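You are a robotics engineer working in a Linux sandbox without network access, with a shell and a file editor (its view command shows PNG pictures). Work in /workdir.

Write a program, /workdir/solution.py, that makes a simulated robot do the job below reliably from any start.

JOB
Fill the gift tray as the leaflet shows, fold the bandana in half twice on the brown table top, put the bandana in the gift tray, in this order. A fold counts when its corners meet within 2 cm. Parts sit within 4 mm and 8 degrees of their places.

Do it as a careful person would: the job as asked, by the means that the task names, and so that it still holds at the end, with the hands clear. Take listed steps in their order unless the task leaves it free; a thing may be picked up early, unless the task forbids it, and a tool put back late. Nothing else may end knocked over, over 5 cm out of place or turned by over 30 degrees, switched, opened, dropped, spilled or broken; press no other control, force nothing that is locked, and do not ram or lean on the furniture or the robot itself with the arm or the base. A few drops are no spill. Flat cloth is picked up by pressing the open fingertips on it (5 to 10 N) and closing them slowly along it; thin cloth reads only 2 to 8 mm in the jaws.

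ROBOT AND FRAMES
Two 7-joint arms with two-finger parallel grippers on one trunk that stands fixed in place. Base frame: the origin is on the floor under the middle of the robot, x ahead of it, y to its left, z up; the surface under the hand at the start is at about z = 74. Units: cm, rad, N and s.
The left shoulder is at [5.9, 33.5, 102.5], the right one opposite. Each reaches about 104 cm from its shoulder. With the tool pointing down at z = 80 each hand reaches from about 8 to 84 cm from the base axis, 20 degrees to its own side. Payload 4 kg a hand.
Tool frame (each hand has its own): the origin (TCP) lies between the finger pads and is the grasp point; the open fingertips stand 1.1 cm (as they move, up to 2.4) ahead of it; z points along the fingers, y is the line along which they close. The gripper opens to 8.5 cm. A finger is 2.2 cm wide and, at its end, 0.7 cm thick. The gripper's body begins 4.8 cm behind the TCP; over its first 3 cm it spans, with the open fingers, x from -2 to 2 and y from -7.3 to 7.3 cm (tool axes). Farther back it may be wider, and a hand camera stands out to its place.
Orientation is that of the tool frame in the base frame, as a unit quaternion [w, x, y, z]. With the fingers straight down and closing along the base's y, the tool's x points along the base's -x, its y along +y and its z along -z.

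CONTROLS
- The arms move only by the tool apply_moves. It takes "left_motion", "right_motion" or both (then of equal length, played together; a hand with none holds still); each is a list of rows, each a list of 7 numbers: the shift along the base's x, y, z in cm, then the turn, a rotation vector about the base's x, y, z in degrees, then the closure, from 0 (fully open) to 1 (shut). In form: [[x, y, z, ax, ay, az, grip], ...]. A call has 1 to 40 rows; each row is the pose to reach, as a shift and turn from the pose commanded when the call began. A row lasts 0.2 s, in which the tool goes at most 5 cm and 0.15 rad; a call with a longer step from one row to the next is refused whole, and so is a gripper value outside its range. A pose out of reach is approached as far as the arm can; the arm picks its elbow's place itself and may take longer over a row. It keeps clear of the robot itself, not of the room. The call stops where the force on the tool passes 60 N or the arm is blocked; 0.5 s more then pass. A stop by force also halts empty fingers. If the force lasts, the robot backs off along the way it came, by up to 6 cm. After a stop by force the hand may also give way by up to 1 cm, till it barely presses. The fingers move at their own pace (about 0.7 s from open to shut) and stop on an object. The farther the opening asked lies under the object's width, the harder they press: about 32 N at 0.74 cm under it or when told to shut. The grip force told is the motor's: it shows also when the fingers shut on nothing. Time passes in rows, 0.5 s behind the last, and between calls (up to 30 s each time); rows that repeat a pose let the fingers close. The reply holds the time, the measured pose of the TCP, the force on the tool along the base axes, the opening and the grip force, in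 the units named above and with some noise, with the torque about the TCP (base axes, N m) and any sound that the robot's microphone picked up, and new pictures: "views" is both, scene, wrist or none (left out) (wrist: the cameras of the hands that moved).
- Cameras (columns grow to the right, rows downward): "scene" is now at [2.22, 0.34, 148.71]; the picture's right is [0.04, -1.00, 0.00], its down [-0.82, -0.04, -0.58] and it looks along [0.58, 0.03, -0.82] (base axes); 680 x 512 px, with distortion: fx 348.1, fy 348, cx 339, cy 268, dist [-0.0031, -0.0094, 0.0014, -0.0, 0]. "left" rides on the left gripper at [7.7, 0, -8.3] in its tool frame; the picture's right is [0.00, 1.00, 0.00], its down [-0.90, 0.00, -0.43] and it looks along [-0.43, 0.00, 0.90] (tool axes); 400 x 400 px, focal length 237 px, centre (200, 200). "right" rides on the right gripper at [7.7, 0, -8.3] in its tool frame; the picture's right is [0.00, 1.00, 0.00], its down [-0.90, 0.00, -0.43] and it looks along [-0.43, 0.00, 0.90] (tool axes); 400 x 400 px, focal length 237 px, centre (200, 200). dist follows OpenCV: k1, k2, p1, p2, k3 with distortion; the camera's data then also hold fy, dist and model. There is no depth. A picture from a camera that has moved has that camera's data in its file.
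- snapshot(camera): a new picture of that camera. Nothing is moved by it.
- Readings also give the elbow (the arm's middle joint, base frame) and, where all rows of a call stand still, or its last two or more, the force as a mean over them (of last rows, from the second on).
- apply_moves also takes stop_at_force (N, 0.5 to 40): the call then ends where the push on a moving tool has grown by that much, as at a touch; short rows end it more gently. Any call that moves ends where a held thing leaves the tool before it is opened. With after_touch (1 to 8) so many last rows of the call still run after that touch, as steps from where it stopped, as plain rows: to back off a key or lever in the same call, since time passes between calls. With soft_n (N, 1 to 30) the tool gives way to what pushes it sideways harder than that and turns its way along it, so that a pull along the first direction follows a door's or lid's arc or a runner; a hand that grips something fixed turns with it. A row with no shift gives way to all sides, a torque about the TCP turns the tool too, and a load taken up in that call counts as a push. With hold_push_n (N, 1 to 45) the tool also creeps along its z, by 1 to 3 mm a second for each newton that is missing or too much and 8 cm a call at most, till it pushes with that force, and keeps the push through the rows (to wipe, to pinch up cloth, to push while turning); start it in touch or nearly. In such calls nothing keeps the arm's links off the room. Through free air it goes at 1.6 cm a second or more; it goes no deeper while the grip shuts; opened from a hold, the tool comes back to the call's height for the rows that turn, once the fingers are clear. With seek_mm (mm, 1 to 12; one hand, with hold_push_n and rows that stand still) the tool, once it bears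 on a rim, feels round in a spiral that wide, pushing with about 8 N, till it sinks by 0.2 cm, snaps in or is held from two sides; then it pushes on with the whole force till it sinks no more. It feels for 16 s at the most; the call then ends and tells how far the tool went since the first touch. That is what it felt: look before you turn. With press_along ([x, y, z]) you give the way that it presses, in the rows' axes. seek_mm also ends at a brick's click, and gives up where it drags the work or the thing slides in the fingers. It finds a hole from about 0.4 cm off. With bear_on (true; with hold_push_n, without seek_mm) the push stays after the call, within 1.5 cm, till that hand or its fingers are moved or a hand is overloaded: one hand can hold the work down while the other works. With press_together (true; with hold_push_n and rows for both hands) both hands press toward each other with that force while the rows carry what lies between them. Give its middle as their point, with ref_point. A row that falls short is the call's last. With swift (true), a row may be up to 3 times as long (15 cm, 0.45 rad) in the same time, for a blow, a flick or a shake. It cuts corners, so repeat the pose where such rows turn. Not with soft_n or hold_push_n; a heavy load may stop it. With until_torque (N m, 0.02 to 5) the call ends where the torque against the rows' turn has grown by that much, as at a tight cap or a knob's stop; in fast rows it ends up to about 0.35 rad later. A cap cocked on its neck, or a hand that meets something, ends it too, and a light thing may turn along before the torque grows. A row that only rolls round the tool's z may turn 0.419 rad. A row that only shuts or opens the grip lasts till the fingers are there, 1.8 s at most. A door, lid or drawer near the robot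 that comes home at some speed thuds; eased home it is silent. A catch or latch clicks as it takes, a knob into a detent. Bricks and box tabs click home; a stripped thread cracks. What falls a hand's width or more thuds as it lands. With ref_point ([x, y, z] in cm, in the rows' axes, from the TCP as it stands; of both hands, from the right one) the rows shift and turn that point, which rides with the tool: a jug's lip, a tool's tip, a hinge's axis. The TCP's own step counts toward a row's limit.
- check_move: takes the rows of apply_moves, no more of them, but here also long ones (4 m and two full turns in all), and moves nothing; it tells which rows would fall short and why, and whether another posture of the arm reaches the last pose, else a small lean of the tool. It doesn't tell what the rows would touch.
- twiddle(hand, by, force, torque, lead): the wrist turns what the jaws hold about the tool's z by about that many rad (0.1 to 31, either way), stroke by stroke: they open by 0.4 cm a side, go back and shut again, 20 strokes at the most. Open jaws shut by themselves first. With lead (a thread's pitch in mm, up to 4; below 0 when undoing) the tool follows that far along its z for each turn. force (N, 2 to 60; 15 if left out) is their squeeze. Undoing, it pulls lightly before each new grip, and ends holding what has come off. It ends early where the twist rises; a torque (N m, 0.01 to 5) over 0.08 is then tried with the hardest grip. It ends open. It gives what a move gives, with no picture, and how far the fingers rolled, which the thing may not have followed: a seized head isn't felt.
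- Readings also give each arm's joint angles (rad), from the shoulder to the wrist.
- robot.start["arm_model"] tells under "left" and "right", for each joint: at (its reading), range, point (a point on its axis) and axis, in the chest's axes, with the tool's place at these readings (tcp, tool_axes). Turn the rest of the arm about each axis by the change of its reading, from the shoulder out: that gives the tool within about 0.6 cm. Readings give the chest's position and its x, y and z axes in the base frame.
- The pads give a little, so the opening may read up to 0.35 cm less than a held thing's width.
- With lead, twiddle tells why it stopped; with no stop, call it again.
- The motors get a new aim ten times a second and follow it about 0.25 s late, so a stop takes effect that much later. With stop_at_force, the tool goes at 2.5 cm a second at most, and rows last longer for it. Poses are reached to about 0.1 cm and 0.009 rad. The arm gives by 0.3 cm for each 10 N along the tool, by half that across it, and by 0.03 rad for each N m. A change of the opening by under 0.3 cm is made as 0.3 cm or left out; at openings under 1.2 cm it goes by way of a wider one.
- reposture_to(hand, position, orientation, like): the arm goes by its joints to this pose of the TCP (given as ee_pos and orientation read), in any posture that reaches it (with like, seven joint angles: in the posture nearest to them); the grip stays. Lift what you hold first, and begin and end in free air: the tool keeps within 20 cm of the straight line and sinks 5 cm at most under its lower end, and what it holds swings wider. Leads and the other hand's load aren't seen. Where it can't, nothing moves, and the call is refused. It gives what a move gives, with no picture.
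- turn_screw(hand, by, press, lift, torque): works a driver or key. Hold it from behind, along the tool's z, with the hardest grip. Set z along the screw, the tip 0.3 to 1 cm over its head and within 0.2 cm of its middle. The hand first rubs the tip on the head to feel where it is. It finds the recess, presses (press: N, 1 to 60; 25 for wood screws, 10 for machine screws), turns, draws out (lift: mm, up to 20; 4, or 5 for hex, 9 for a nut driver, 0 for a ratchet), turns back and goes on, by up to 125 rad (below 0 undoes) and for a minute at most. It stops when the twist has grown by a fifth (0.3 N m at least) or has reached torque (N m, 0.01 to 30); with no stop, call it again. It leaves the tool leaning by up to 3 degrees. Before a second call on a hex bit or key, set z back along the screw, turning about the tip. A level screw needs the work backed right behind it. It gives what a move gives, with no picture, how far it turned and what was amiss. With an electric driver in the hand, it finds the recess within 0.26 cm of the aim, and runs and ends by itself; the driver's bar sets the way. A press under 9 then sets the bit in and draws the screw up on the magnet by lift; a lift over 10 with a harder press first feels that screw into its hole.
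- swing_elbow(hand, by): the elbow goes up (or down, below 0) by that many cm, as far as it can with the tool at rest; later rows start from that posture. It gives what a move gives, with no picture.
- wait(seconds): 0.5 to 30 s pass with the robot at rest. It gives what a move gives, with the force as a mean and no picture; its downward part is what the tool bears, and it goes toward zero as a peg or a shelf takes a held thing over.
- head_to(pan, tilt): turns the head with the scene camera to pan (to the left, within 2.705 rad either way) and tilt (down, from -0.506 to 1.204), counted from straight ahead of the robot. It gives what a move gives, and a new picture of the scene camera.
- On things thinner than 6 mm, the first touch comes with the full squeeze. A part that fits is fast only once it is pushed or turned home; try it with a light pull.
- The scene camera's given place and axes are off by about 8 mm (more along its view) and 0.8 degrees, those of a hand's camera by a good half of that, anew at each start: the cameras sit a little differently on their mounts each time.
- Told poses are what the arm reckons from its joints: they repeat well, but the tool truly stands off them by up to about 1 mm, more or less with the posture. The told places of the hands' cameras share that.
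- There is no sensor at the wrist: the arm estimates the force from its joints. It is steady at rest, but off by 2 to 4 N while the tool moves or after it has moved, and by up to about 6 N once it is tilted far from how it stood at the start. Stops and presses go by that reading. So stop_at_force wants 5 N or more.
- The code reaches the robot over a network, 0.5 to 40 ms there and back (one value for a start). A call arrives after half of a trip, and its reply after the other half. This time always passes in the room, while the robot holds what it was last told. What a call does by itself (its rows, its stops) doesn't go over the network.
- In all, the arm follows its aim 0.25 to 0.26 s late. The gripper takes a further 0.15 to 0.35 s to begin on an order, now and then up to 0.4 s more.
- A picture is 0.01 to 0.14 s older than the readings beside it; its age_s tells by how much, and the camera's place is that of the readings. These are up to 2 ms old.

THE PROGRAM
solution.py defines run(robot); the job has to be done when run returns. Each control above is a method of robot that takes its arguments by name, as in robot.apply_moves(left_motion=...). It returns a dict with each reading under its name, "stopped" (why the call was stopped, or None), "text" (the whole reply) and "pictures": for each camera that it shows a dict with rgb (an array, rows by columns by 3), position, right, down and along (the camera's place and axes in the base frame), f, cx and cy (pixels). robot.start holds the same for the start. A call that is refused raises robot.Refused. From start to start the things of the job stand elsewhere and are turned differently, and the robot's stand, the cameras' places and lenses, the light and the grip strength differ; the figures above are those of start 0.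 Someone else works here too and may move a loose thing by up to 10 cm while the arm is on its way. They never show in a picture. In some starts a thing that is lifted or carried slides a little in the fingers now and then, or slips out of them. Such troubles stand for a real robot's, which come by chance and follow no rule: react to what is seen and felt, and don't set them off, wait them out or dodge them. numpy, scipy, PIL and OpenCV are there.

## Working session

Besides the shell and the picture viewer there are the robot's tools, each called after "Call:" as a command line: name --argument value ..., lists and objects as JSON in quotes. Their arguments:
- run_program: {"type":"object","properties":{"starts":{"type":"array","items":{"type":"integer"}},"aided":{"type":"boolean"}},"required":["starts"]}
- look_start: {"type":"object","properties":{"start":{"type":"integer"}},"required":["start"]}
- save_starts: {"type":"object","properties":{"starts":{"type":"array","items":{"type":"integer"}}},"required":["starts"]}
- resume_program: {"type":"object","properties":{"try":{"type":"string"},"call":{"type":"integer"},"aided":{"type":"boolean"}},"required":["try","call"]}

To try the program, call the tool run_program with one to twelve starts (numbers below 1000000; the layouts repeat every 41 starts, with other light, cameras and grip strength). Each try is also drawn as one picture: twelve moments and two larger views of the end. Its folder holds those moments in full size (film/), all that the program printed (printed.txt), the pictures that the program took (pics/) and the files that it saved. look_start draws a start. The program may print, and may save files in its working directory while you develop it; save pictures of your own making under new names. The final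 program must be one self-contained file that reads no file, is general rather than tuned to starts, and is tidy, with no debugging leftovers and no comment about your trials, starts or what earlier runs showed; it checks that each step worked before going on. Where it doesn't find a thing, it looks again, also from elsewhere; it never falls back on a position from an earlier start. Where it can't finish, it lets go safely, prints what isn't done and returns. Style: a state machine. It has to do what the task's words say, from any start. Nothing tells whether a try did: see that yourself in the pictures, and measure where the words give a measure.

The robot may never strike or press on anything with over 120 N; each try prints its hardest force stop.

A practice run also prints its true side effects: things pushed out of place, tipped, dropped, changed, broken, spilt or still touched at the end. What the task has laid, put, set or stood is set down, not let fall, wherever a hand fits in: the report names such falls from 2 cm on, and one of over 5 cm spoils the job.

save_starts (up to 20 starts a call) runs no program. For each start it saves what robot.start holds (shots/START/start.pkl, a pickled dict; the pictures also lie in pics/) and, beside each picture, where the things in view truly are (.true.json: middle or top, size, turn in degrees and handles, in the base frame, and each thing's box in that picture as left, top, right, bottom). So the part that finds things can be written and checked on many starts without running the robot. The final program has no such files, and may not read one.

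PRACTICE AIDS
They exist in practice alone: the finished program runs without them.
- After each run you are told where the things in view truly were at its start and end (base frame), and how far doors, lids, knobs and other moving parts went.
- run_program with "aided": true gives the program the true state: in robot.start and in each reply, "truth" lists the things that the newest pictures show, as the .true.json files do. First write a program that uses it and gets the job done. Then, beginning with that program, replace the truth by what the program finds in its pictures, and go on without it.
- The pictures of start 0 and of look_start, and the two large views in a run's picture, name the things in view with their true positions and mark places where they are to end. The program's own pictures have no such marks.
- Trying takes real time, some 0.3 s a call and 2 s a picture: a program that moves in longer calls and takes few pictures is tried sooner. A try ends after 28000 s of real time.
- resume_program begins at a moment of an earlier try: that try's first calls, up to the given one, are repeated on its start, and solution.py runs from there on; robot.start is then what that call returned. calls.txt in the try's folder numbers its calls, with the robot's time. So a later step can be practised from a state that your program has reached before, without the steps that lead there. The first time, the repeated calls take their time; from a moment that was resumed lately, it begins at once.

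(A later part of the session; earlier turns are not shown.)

View /workdir/tmp/leaf0.png

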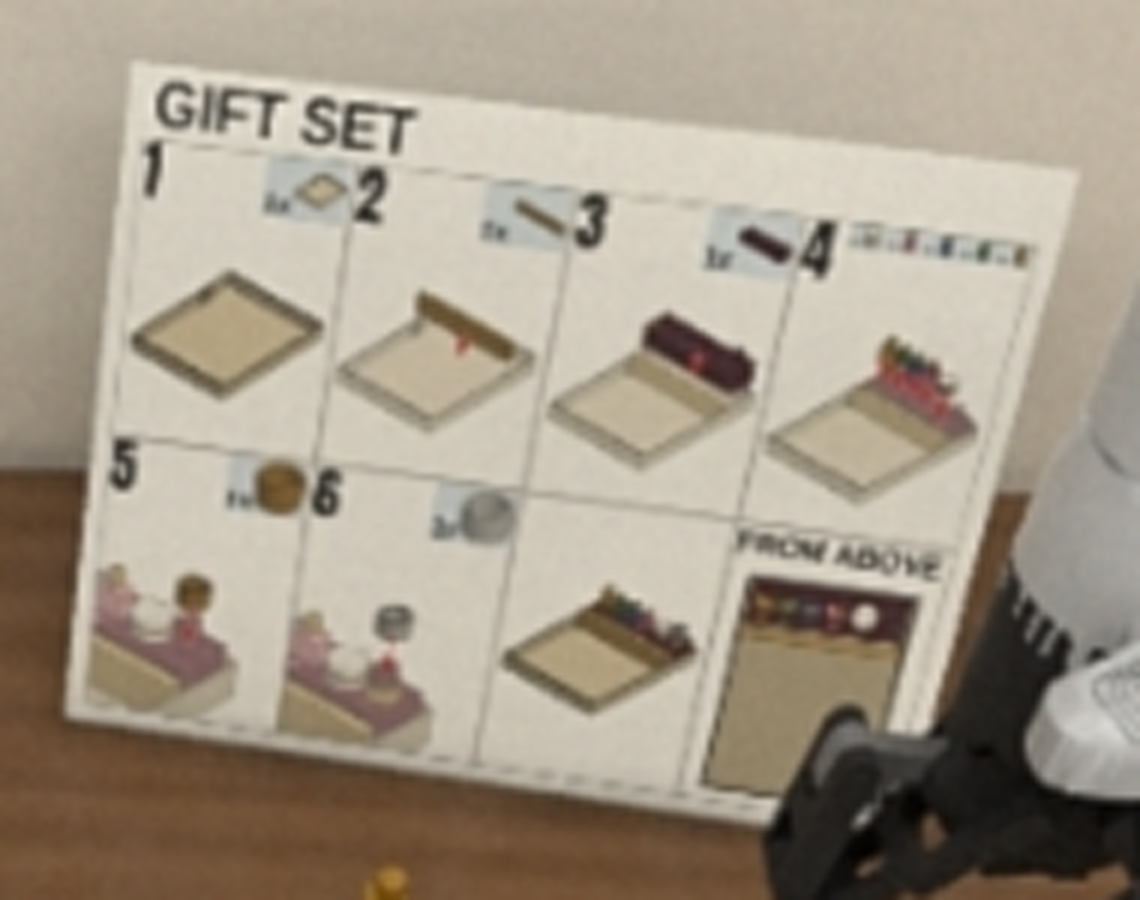

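View /workdir/tmp/ov0.png

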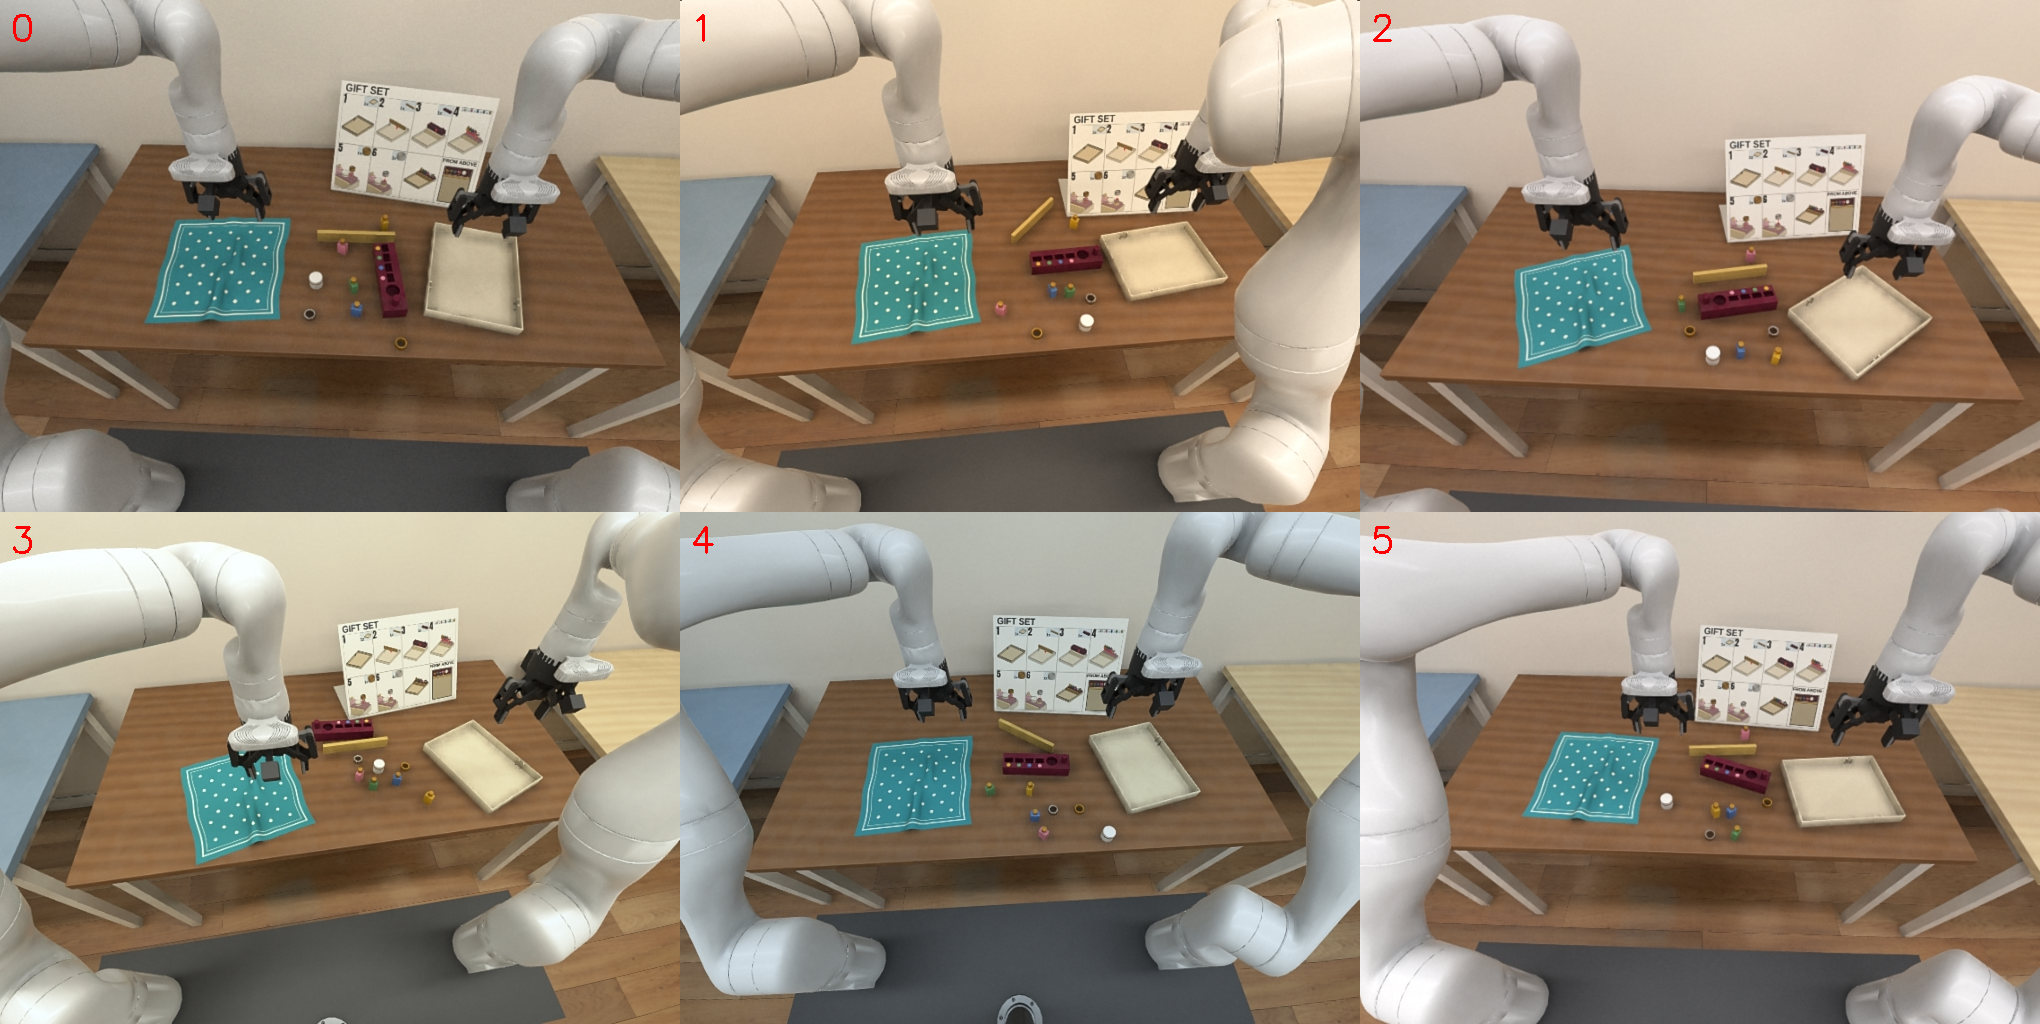

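View /workdir/tmp/ov1.png

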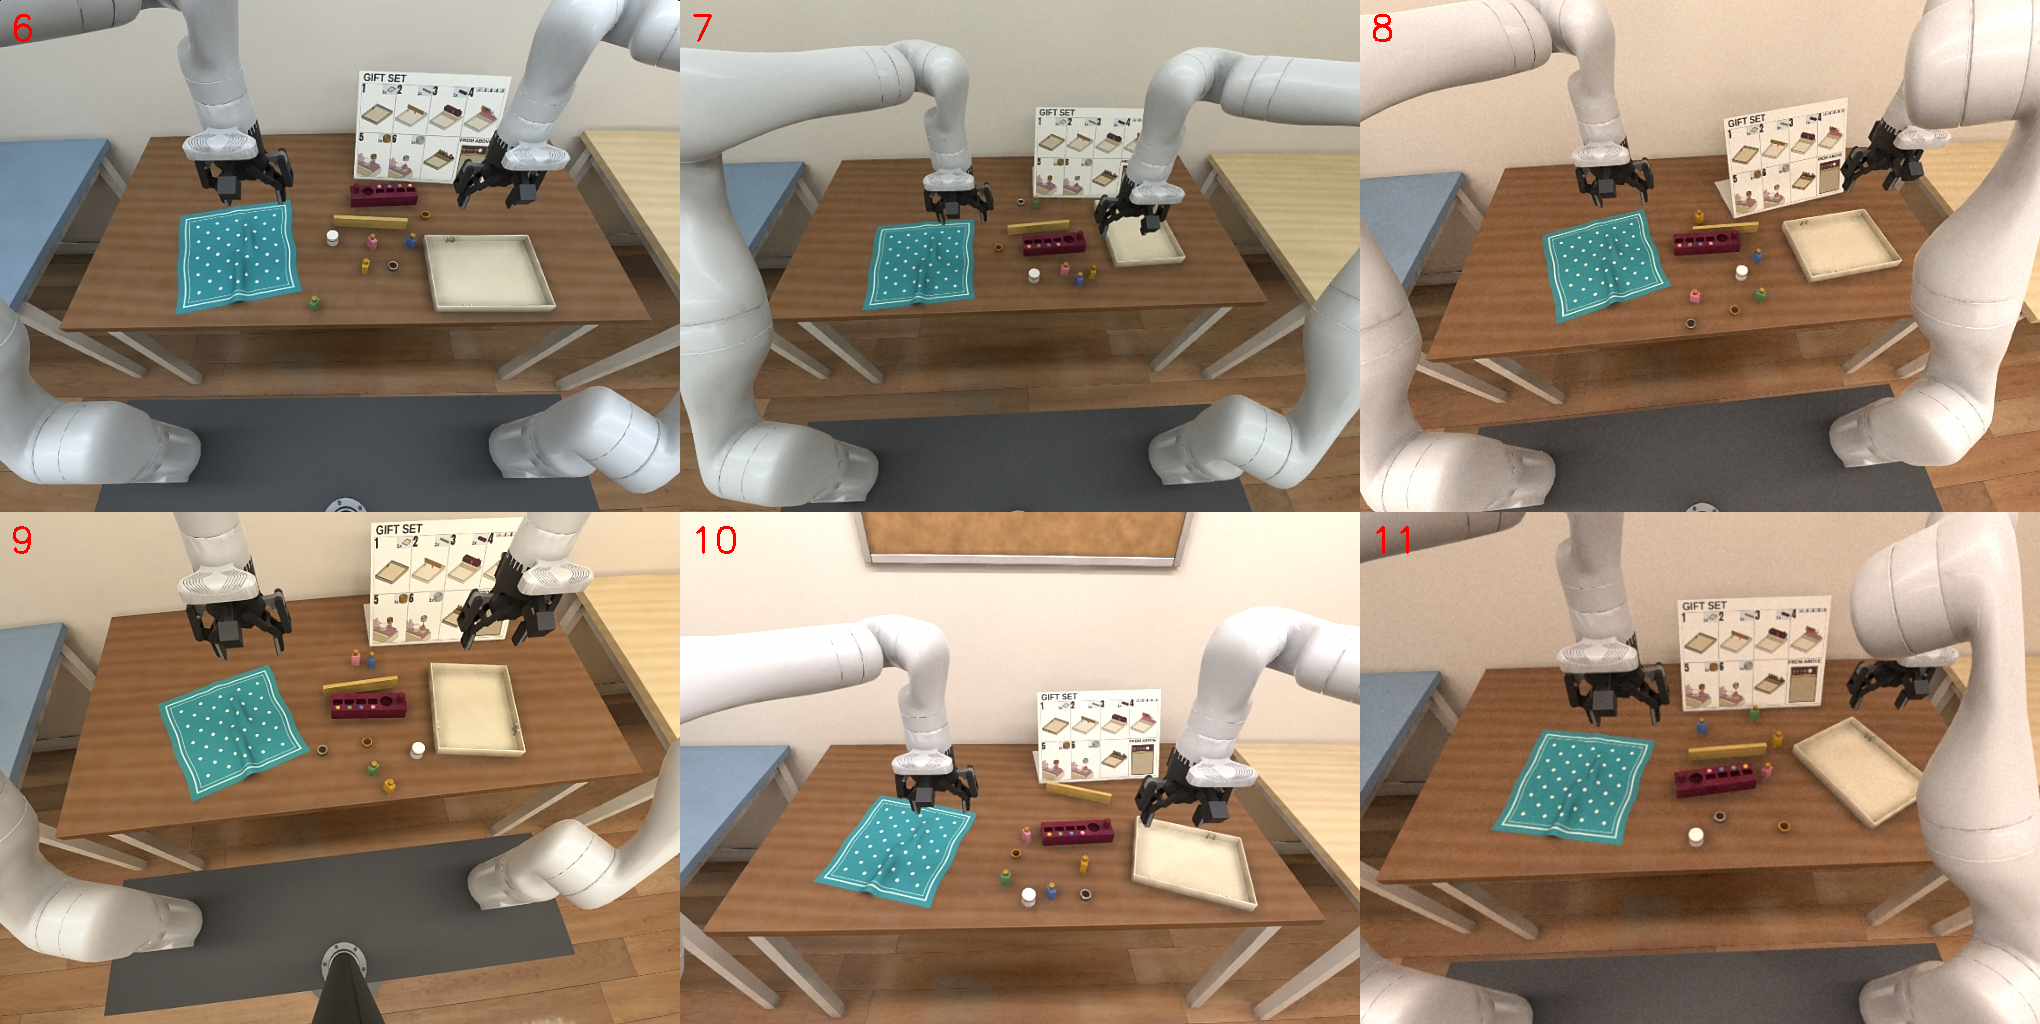

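View /workdir/tmp/ov2.png

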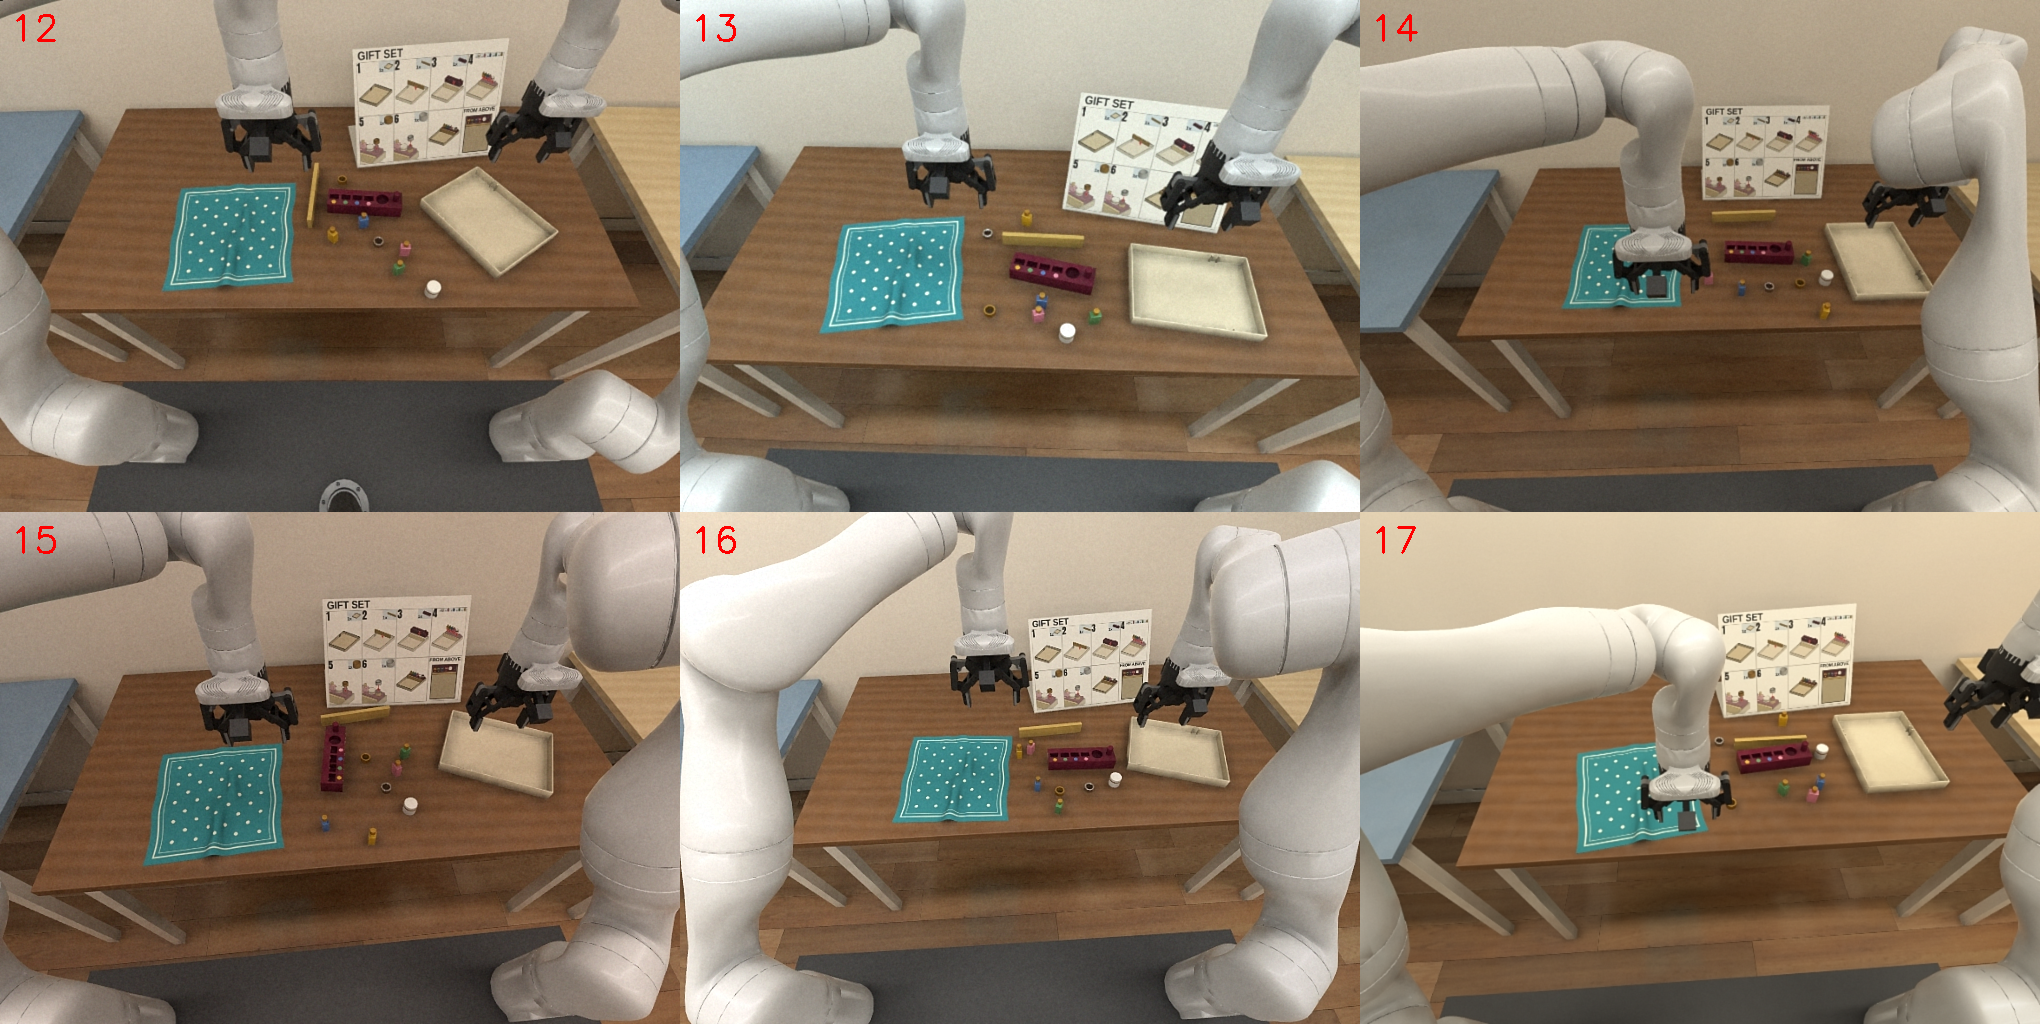

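View /workdir/tmp/ov4.png

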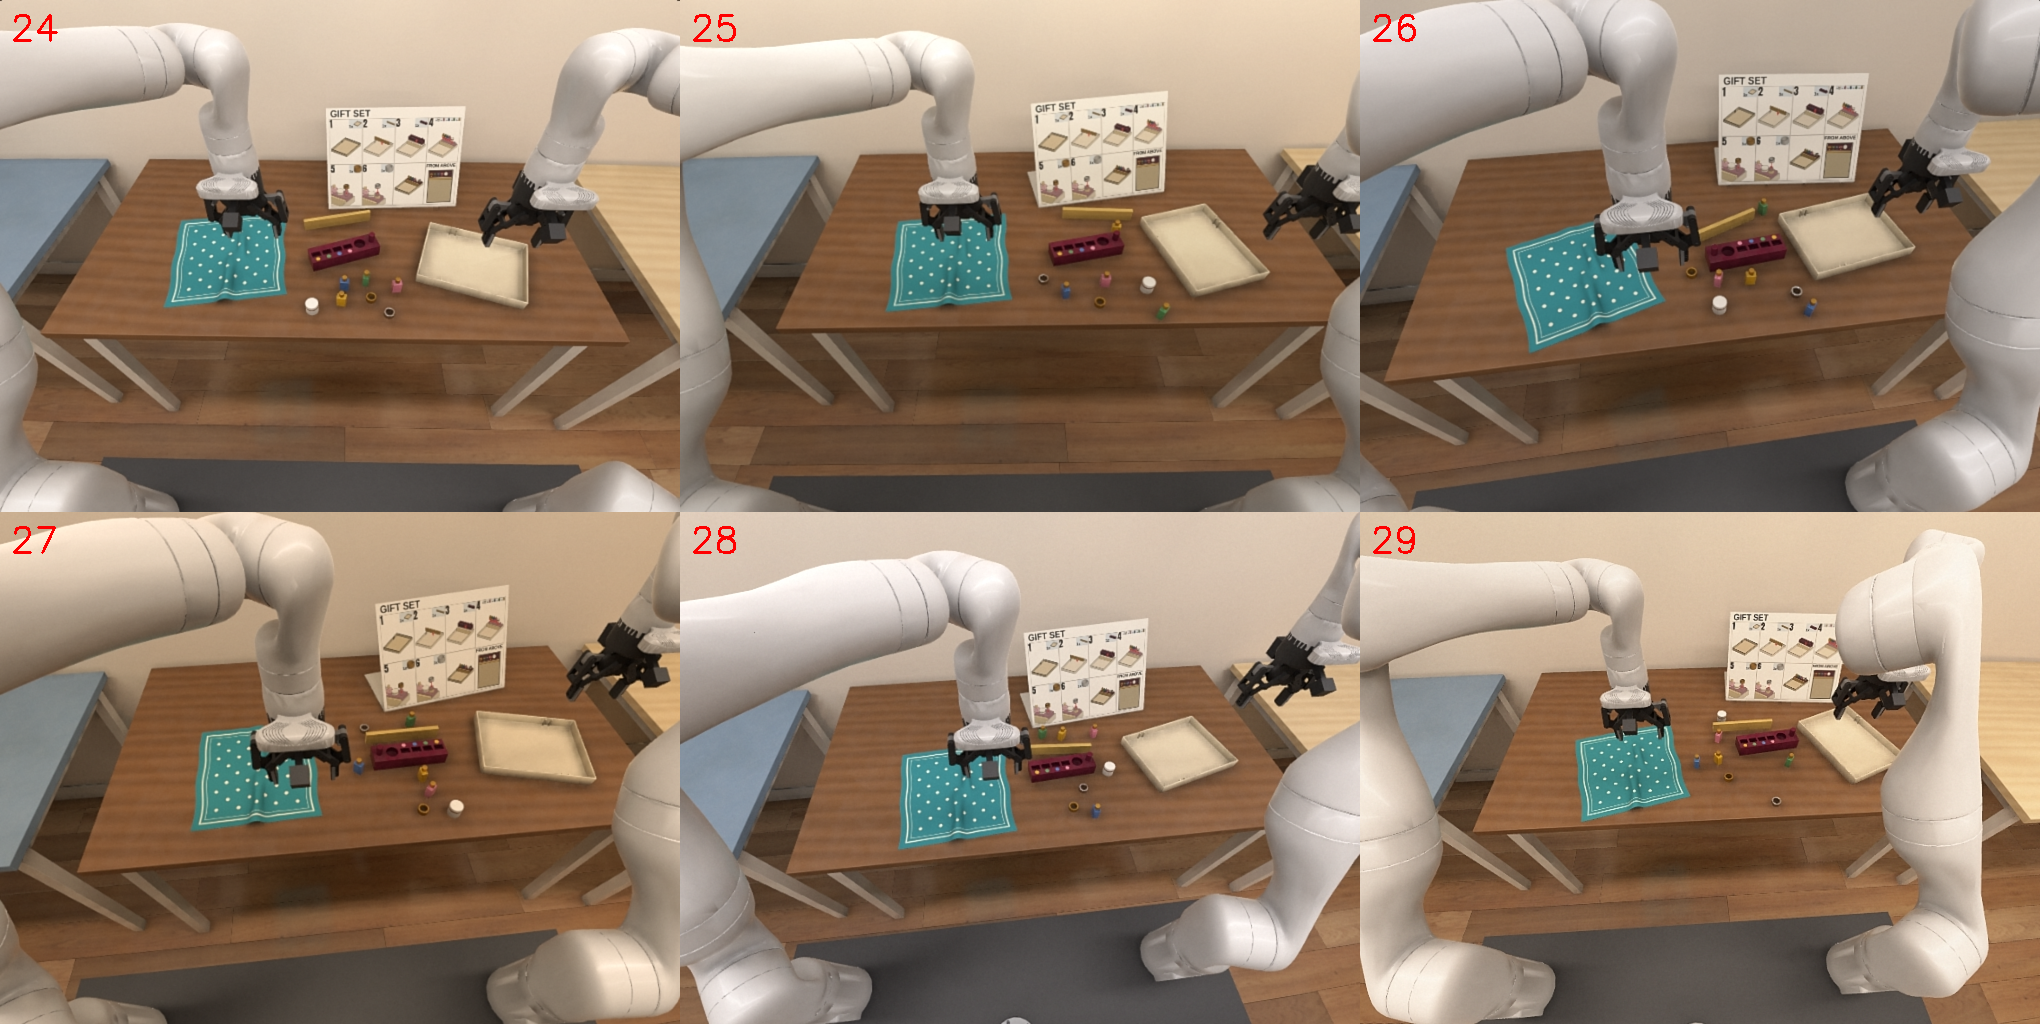

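```bash
cd /workdir; mkdir -p dev; cat > dev/base0.py <<'E'
import numpy as np, cv2, pickle, time
from scipy.spatial.transform import Rotation as Rot

def down(yaw):
    """tool orientation, fingers down; yaw 0: tool x along -base x"""
    return Rot.from_euler('z', yaw, degrees=True).as_matrix() @ np.diag([-1., 1., -1.])
def qmat(q):
    return Rot.from_quat([q[1], q[2], q[3], q[0]]).as_matrix()
class Bot:
    def __init__(s, robot):
        s.r = robot; s.last = robot.start; s.grip = {'left': 0., 'right': 0.}; s.log=[]
    def pose(s, h):
        return np.array(s.last[h+'_ee_pos'], float), qmat(s.last[h+'_orientation'])
    def take(s, rep, tag=''):
        if 'left_ee_pos' in rep: s.last = rep
        s.log.append((tag, rep))
        return rep
    def rows(s, h, p, R, grip=None, step=4.5, astep=0.14, n=None):
        p0, R0 = s.pose(h)
        d = np.array(p) - p0
        rv = Rot.from_matrix(R @ R0.T).as_rotvec()
        n = n or max(1, int(np.ceil(max(np.linalg.norm(d)/step, np.linalg.norm(rv)/astep))))
        g = s.grip[h] if grip is None else grip
        s.grip[h] = g
        return [[*map(float, d*(i+1)/n), *map(float, np.degrees(rv)*(i+1)/n), float(g)] for i in range(n)]
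    def go(s, h, p, R, grip=None, step=4.5, tag='', **kw):
        rows = s.rows(h, p, R, grip, step)
        rep = s.take(s.r.apply_moves(**{h+'_motion': rows}, **kw), tag)
        p1, R1 = s.pose(h)
        print(tag, h, 't', rep['time_s'], 'err', np.round(p1-p, 2), np.round(np.degrees(Rot.from_matrix(R1@R.T).as_rotvec()), 2), 'stop', rep['stopped'], 'q', rep[h+'_joint angles'], 'F', rep[h+'_force'], 'w', rep[h+'_gripper_width'])
        return rep
    def save(s):
        pickle.dump(s.log, open('log.pkl', 'wb'))
E
cat dev/base0.py > solution.py; cat >> solution.py <<'E'
def campose(target, dist, yaw, pitch):
    """pitch: tilt of the optical axis from straight down, forward"""
    R = Rot.from_euler('z', yaw, degrees=True).as_matrix() @ Rot.from_euler('y', -(pitch-25.56), degrees=True).as_matrix() @ np.diag([-1., 1., -1.])
    along = R @ np.array([-0.4315, 0, 0.9021])
    c = np.array(target) - along*dist
    return c - R @ np.array([7.7, 0, -8.3]), R
def run(robot):
    b = Bot(robot)
    t0=time.time()
    print(robot.start.keys())
    print(robot.start.get('truth'))
    print(robot.check_move(right_motion=[[0,0,0,0,0,90,0]]))
    print(robot.check_move(right_motion=[[0,0,0,0,0,-90,0]]))
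    print(robot.check_move(right_motion=[[60,0,0,0,0,0,0]]))
    b.go('left', [45, 35, 100], down(0), tag='away')
    h='right'
    def v(tag, *a):
        p,R=campose(*a)
        rep=b.go(h,p,R,tag=tag,views='wrist')
        print(time.time()-t0)
        return rep
    r=v('tray', [55.1,-31.2,74], 36, 0, 0)
    print(r['text'])
    v('trayslot', [47.5,-39.5,76], 15, 0, 25.56)
    v('trayslot2', [50.5,-20.5,76], 15, 0, 25.56)
    b.go(h,[50,-15,95],down(0))
    v('insert_top', [52.6,-9.8,78], 25, 0, 0)
    v('insert_a', [46.6,-10.4,78], 17, 0, 10)
    v('insert_b', [57,-9.4,78], 17, 0, 10)
    v('mini', [46,-1,77], 17, 0, 25.56)
    v('pot', [47,8,76], 16, 0, 25.56)
    b.go(h,[45,-5,95],down(0))
    v('side', [48,0,76], 22, 0, 60)
    v('side2', [52,-10,77], 25, 0, 55)
    b.go(h,[55,-20,100],down(0))
    v('leaf', [90,-20,87], 36, -10, 75)
    b.save()
E
```

```text
(no output)
```

Call:
run_program --starts '[0]' --aided true

```text
start 0: the program ran to its end; ended at 28 s after 18 calls; force stops 0; side effects: none; picture: runs/004_start0/film.png
truly, at the start (base frame, cm): gift tray middle [55.1, -31.2, 75.5], turned 78.0 degrees; divider bar middle [66.0, -1.5, 75.8], turned -90.0 degrees; velvet insert middle [52.6, -9.8, 77.3], turned -174.0 degrees; yellow miniature middle [70.9, -9.4, 76.5], turned -170.0 degrees; green miniature middle [49.9, -1.0, 76.5], turned 21.0 degrees; blue miniature middle [43.3, -1.8, 76.5], turned 80.0 degrees; pink miniature middle [62.0, 2.0, 76.5], turned 62.0 degrees; hand cream pot middle [51.4, 8.2, 75.6], turned 172.0 degrees; gold scarf ring middle [35.7, -11.8, 74.7], turned -62.0 degrees; silver scarf ring middle [42.2, 9.1, 74.7], turned 12.0 degrees; bandana middle [56.4, 33.0, 74.2], its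 own corners [[38.9, 47.7, 74.2], [41.2, 16.0, 74.1], [73.7, 17.4, 74.3], [71.8, 50.4, 74.1]], 94% lying open; brown table top top [70.5, 2.0, 74.0], turned -90.0 degrees; gift tray top [58.9, -32.0, 74.4], turned 78.0 degrees
truly, at the end (base frame, cm): gift tray middle [55.1, -31.2, 75.5], turned 78.0 degrees; divider bar middle [66.0, -1.5, 75.8], turned -90.0 degrees; velvet insert middle [52.6, -9.8, 77.3], turned -174.0 degrees; yellow miniature middle [70.9, -9.4, 76.5], turned -170.0 degrees; green miniature middle [49.9, -1.0, 76.5], turned 21.0 degrees; blue miniature middle [43.3, -1.8, 76.5], turned 80.0 degrees; pink miniature middle [62.0, 2.0, 76.5], turned 62.0 degrees; hand cream pot middle [51.4, 8.2, 75.6], turned 172.0 degrees; gold scarf ring middle [35.7, -11.8, 74.7], turned -62.0 degrees; silver scarf ring middle [42.2, 9.1, 74.7], turned 12.0 degrees; bandana middle [56.4, 33.0, 74.2], its own corners [[38.9, 47.7, 74.2], [41.2, 16.0, 74.1], [73.7, 17.4, 74.3], [71.8, 50.4, 74.1]], 94% lying open; brown table top top [70.5, 2.0, 74.0], turned -90.0 degrees; gift tray top [58.9, -32.0, 74.4], turned 78.0 degrees; leaflet middle [92.0, -16.1, 87.3], turned -101.0 degrees
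pper_width: 8.51
right_grasp_force: 0.0
right_joint angles: [-0.101, 0.998, -0.501, 0.59, 0.332, 2.051, 2.95]
right_elbow: [40.89, -37.2, 125.61]
right joints allow a turn about the tool's z of: [6.283, 0.0]
chest position: [-0.01, 0.01, 102.48]
chest axes: [[1.0, 0.0, 0.0], [0.0, 1.0, 0.0], [0.0, 0.0, 1.0]]
head pan, tilt: [0.044, 0.956]
trayslot right t 5.5 err [0.02 0.04 0.04] [-0.34 -0.34  0.  ] stop None q [-0.773, 0.881, -1.021, 1.861, 0.937, 0.965, 2.457] F [0.6, -0.7, -1.2] w 8.51
7.6409220695495605
trayslot2 right t 7.0 err [-0.05  0.03 -0.01] [-0.23  0.34  0.  ] stop None q [-0.288, 0.922, -0.965, 1.7, 0.878, 1.021, 2.145] F [-0.1, -1.7, -1.9] w 8.51
10.143177509307861
 right t 8.3 err [-0.02 -0.08  0.04] [ 0.34 -0.23  0.  ] stop None q [-0.239, 0.74, -1.121, 1.532, 0.681, 1.297, 2.178] F [0.2, -2.0, -2.1] w 8.51
insert_top right t 9.7 err [0.03 0.06 0.03] [ 0.2   0.09 -0.16] stop None q [0.127, 1.175, -0.984, 0.627, 0.593, 1.937, 2.447] F [-1.1, -1.4, -2.2] w 8.51
13.857848167419434
insert_a right t 11.7 err [ 0.07 -0.03 -0.11] [-0.44 -0.05  0.18] stop None q [-0.056, 1.042, -1.023, 1.349, 0.665, 1.391, 2.18] F [-0.5, -1.0, -1.7] w 8.51
16.347845792770386
insert_b right t 13.6 err [-0.08 -0.06  0.11] [0.13 0.18 0.1 ] stop None q [0.075, 1.189, -0.962, 0.84, 0.693, 1.627, 2.412] F [1.2, -1.0, -2.4] w 8.51
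18.419109344482422
mini right t 15.7 err [ 0.1  -0.03 -0.12] [ 0.34 -0.23 -0.23] stop None q [0.152, 0.929, -0.962, 1.532, 0.819, 1.115, 1.841] F [0.3, -1.1, -0.7] w 8.51
21.167840480804443
pot right t 17.6 err [ 0.03 -0.02  0.13] [-0.23  0.    0.23] stop None q [0.372, 1.054, -0.908, 1.243, 0.82, 1.218, 1.854] F [-1.7, 0.5, -2.2] w 8.51
23.728604555130005
 right t 19.8 err [-0.08  0.07 -0.06] [ 0.11  0.23 -0.23] stop None q [0.021, 0.74, -1.087, 1.51, 0.665, 1.3, 1.957] F [0.3, -1.1, -1.3] w 8.51
side right t 22.4 err [-0.01  0.02  0.04] [ 0.04 -0.11  0.25] stop None q [0.883, 0.592, -0.305, 2.096, 1.391, 0.716, 0.812] F [-3.3, -1.6, -0.8] w 8.51
28.713896989822388
side2 right t 23.5 err [ 0.05 -0.02  0.08] [-0.19  0.01 -0.17] stop None q [0.574, 0.389, -0.319, 2.222, 1.25, 0.529, 1.18] F [-3.0, -0.8, -1.1] w 8.51
30.31733274459839
 right t 25.9 err [-0.04 -0.06 -0.15] [0.   0.23 0.11] stop None q [-0.227, 0.672, -0.915, 1.312, 0.522, 1.405, 2.482] F [-1.6, -0.9, -0.9] w 8.51
leaf right t 28.1 err [-0.01  0.06  0.07] [ 0.13 -0.2   0.08] stop None q [0.408, 0.527, -0.143, 1.827, 1.522, 0.569, 1.18] F [-4.0, -2.1, -1.2] w 8.51
35.017496824264526
```

```bash
cd /workdir; ls runs/004_start0 runs/004_start0/pics; head -c 5000 runs/004_start0/printed.txt; cat runs/004_start0/calls.txt | cut -c1-200
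```

```text
runs/004_start0:
calls.txt
film
film.png
log.pkl
pics
printed.txt
solution.py

runs/004_start0/pics:
000_left.json
000_left.png
000_right.json
000_right.png
000_scene.json
000_scene.png
005_right.json
005_right.png
006_right.json
006_right.png
008_right.json
008_right.png
010_right.json
010_right.png
011_right.json
011_right.png
013_right.json
013_right.png
014_right.json
014_right.png
015_right.json
015_right.png
018_right.json
018_right.png
019_right.json
019_right.png
022_right.json
022_right.png
dict_keys(['stopped', 'text', 'time_s', 'left_ee_pos', 'left_orientation', 'left_force', 'left_moment', 'left_gripper_width', 'left_grasp_force', 'left_joint angles', 'left_elbow', 'right_ee_pos', 'right_orientation', 'right_force', 'right_moment', 'right_gripper_width', 'right_grasp_force', 'right_joint angles', 'right_elbow', 'chest position', 'chest axes', 'head pan, tilt', 'truth', 'pictures', 'arm_model'])
[{'name': 'gift tray', 'centre': [55.1, -31.2, 75.5], 'size': [21.8, 28.4, 3.0], 'yaw': 78.0, 'tilt': 0, 'foot_top_z': [74.0, 77.0]}, {'name': 'divider bar', 'centre': [66.0, -1.5, 75.8], 'size': [20.9, 1.2, 3.6], 'yaw': -90.0, 'tilt': 0, 'foot_top_z': [74.0, 77.6]}, {'name': 'velvet insert', 'centre': [52.6, -9.8, 77.3], 'size': [20.0, 5.6, 6.6], 'yaw': -174.0, 'tilt': 0, 'foot_top_z': [74.0, 80.6]}, {'name': 'yellow miniature', 'centre': [70.9, -9.4, 76.5], 'size': [2.4, 1.6, 5.0], 'yaw': -170.0, 'tilt': 0, 'foot_top_z': [74.0, 79.0]}, {'name': 'green miniature', 'centre': [49.9, -1.0, 76.5], 'size': [2.4, 1.6, 5.0], 'yaw': 21.0, 'tilt': 0, 'foot_top_z': [74.0, 79.0]}, {'name': 'blue miniature', 'centre': [43.3, -1.8, 76.5], 'size': [2.4, 1.6, 5.0], 'yaw': 80.0, 'tilt': 0, 'foot_top_z': [74.0, 79.0]}, {'name': 'pink miniature', 'centre': [62.0, 2.0, 76.5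], 'size': [2.4, 1.6, 5.0], 'yaw': 62.0, 'tilt': 0, 'foot_top_z': [74.0, 79.0]}, {'name': 'hand cream pot', 'centre': [51.4, 8.2, 75.6], 'size': [3.2, 3.2, 3.3], 'yaw': 172.0, 'tilt': 0, 'foot_top_z': [74.0, 77.3]}, {'name': 'gold scarf ring', 'centre': [35.7, -11.8, 74.7], 'size': [2.6, 2.6, 1.5], 'yaw': -62.0, 'tilt': 0, 'foot_top_z': [74.0, 75.5]}, {'name': 'silver scarf ring', 'centre': [42.2, 9.1, 74.7], 'size': [2.6, 2.6, 1.5], 'yaw': 12.0, 'tilt': 0, 'foot_top_z': [74.0, 75.5]}, {'name': 'bandana', 'centre': [56.4, 33.0, 74.2], 'corners': [[38.9, 47.7, 74.2], [41.2, 16.0, 74.1], [73.7, 17.4, 74.3], [71.8, 50.4, 74.1]], 'top_z': 76.0, 'own_corners': [[38.9, 47.7, 74.2], [41.2, 16.0, 74.1], [73.7, 17.4, 74.3], [71.8, 50.4, 74.1]], 'lies_open': 0.94}, {'name': 'brown table top', 'top': [70.5, 2.0, 74.0], 'size': [143.0, 73.0], 'yaw': -90.0}, {'name': 'gift tray', 'top': [58.9, -32.0, 74.4], 'size': [20.8, 19.8], 'yaw': 78.0}]
{'stopped': None, 'text': 'right hand would fall short: row 1 (row 1: joint 6, 7 at its end (1 is at the shoulder); short by 0.2 cm and 0.314 rad; another posture of the arm reaches the last pose)', 'right hand would fall short': 'row 1 (row 1: joint 6, 7 at its end (1 is at the shoulder); short by 0.2 cm and 0.314 rad; another posture of the arm reaches the last pose)', 'truth': [{'name': 'gift tray', 'centre': [55.1, -31.2, 75.5], 'size': [21.8, 28.4, 3.0], 'yaw': 78.0, 'tilt': 0, 'foot_top_z': [74.0, 77.0]}, {'name': 'divider bar', 'centre': [66.0, -1.5, 75.8], 'size': [20.9, 1.2, 3.6], 'yaw': -90.0, 'tilt': 0, 'foot_top_z': [74.0, 77.6]}, {'name': 'velvet insert', 'centre': [52.6, -9.8, 77.3], 'size': [20.0, 5.6, 6.6], 'yaw': -174.0, 'tilt': 0, 'foot_top_z': [74.0, 80.6]}, {'name': 'yellow miniature', 'centre': [70.9, -9.4, 76.5], 'size': [2.4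, 1.6, 5.0], 'yaw': -170.0, 'tilt': 0, 'foot_top_z': [74.0, 79.0]}, {'name': 'green miniature', 'centre': [49.9, -1.0, 76.5], 'size': [2.4, 1.6, 5.0], 'yaw': 21.0, 'tilt': 0, 'foot_top_z': [74.0, 79.0]}, {'name': 'blue miniature', 'centre': [43.3, -1.8, 76.5], 'size': [2.4, 1.6, 5.0], 'yaw': 80.0, 'tilt': 0, 'foot_top_z': [74.0, 79.0]}, {'name': 'pink miniature', 'centre': [62.0, 2.0, 76.5], 'size': [2.4, 1.6, 5.0], 'yaw': 62.0, 'tilt': 0, 'foot_top_z': [74.0, 79.0]}, {'name': 'hand cream pot', 'centre': [51.4, 8.2, 75.6], 'size': [3.2, 3.2, 3.3], 'yaw': 172.0, 'tilt': 0, 'foot_top_z': [74.0, 77.3]}, {'name': 'gold scarf ring', 'centre': [35.7, -11.8, 74.7], 'size': [2.6, 2.6, 1.5], 'yaw': -62.0, 'tilt': 0, 'foot_top_z': [74.0, 75.5]}, {'name': 'silver scarf ring', 'centre': [42.2, 9.1, 74.7], 'size': [2.6, 2.6, 1.5], 'yaw': 12.0, 'tilt': 0, 'foot_top_z': [74.0, 75.5]}, {'name': 'bandana', 'centre': [56.4, 33.0, 74.2], 'corners': [[38.9, 47.7, 74.2], [41.2, 16.0, 74.1], [73.7, 17.4, 74.3], [71.8, 50.4, 74.1]], 'top_z': 76.0, 'own_corners': [[38.9, 47.7, 74.2], [41.2, 16.0, 74.1], [73.7, 17.4, 74.3], [71.8, 50.4, 74.1]], 'lies_open': 0.94}, {'name': 'brown table top', 'top': [70.5, 2.0, 74.0], 'size': [143.0, 73.0], 'yaw': -90.0}, {'name': 'gift tray', 'top': [58.9, -32.0, 74.4], 'size': [20.8, 19.8], 'yaw': 78.0}], 'pictures': {}}
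{'stopped': None, 'text': 'every row is in reach', 'every row is in reach': '', 'truth': [{'name': 'gift tray', 'centre': [55.1, -31.2, 75.5], 'size': [21.8, 28.4, 3.0], 'yaw': 78.0, 'tilt': 0, 'foot_top_z': [74.0, 77.0]}, {'name': 'divider bar', 'centre': [66.0, -1.5, 75.8], 'size': [20.9, 1.2, 3.6], 'yaw': -90.0, 'tilt': 0, 'foot_top_z': [74.0, 77.6]}, {'name': 'velvet insert', 'centre': [52.6, -9.8, 77.3], 'size': [20.0, 5.6, 6.6], 'yaw': -174.0, 'tilt': 0, 'foot_top_z': [74.0, 80.6]}, {'name': 'yellow miniature', 'centre': [70.9, -9.4, 76.5], 'size': 1 0.1 s check_move
2 0.1 s check_move
3 0.1 s check_move
4 1.4 s apply_moves
5 3.6 s apply_moves
6 5.5 s apply_moves
7 7.0 s apply_moves
8 8.3 s apply_moves
9 9.7 s apply_moves
10 11.7 s apply_moves
11 13.6 s apply_moves
12 15.7 s apply_moves
13 17.6 s apply_moves
14 19.8 s apply_moves
15 22.4 s apply_moves
16 23.5 s apply_moves
17 25.9 s apply_moves
18 28.1 s apply_moves
```

```bash
cd /workdir; cat > dev/mont.py <<'E'
import sys, cv2, numpy as np
def mont(ims, out, cols=3, scale=1.0, labels=None):
    ims=[cv2.resize(i,None,fx=scale,fy=scale,interpolation=cv2.INTER_CUBIC if scale>1 else cv2.INTER_AREA) for i in ims]
    h=max(i.shape[0] for i in ims); w=max(i.shape[1] for i in ims)
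    rows=(len(ims)+cols-1)//cols
    o=np.zeros((rows*h,cols*w,3),np.uint8)
    for k,i in enumerate(ims):
        y,x=(k//cols)*h,(k%cols)*w
        o[y:y+i.shape[0],x:x+i.shape[1]]=i
        if labels: cv2.putText(o,str(labels[k]),(x+4,y+16),0,0.55,(0,255,255),1,cv2.LINE_AA)
    cv2.imwrite(out,o)
if __name__=='__main__':
    out,cols,scale=sys.argv[1],int(sys.argv[2]),float(sys.argv[3])
    mont([cv2.imread(f) for f in sys.argv[4:]],out,cols,scale,[f.split('/')[-1][:-4] for f in sys.argv[4:]])
E
P=runs/004_start0/pics; python3 dev/mont.py tmp/a.png 3 1.6 $P/005_right.png $P/006_right.png $P/008_right.png $P/010_right.png $P/011_right.png $P/013_right.png;  python3 dev/mont.py tmp/b.png 2 2 $P/014_right.png $P/015_right.png $P/018_right.png $P/019_right.png; python3 dev/mont.py tmp/c.png 1 3.5 $P/022_right.png
```

```text
(no output)
```

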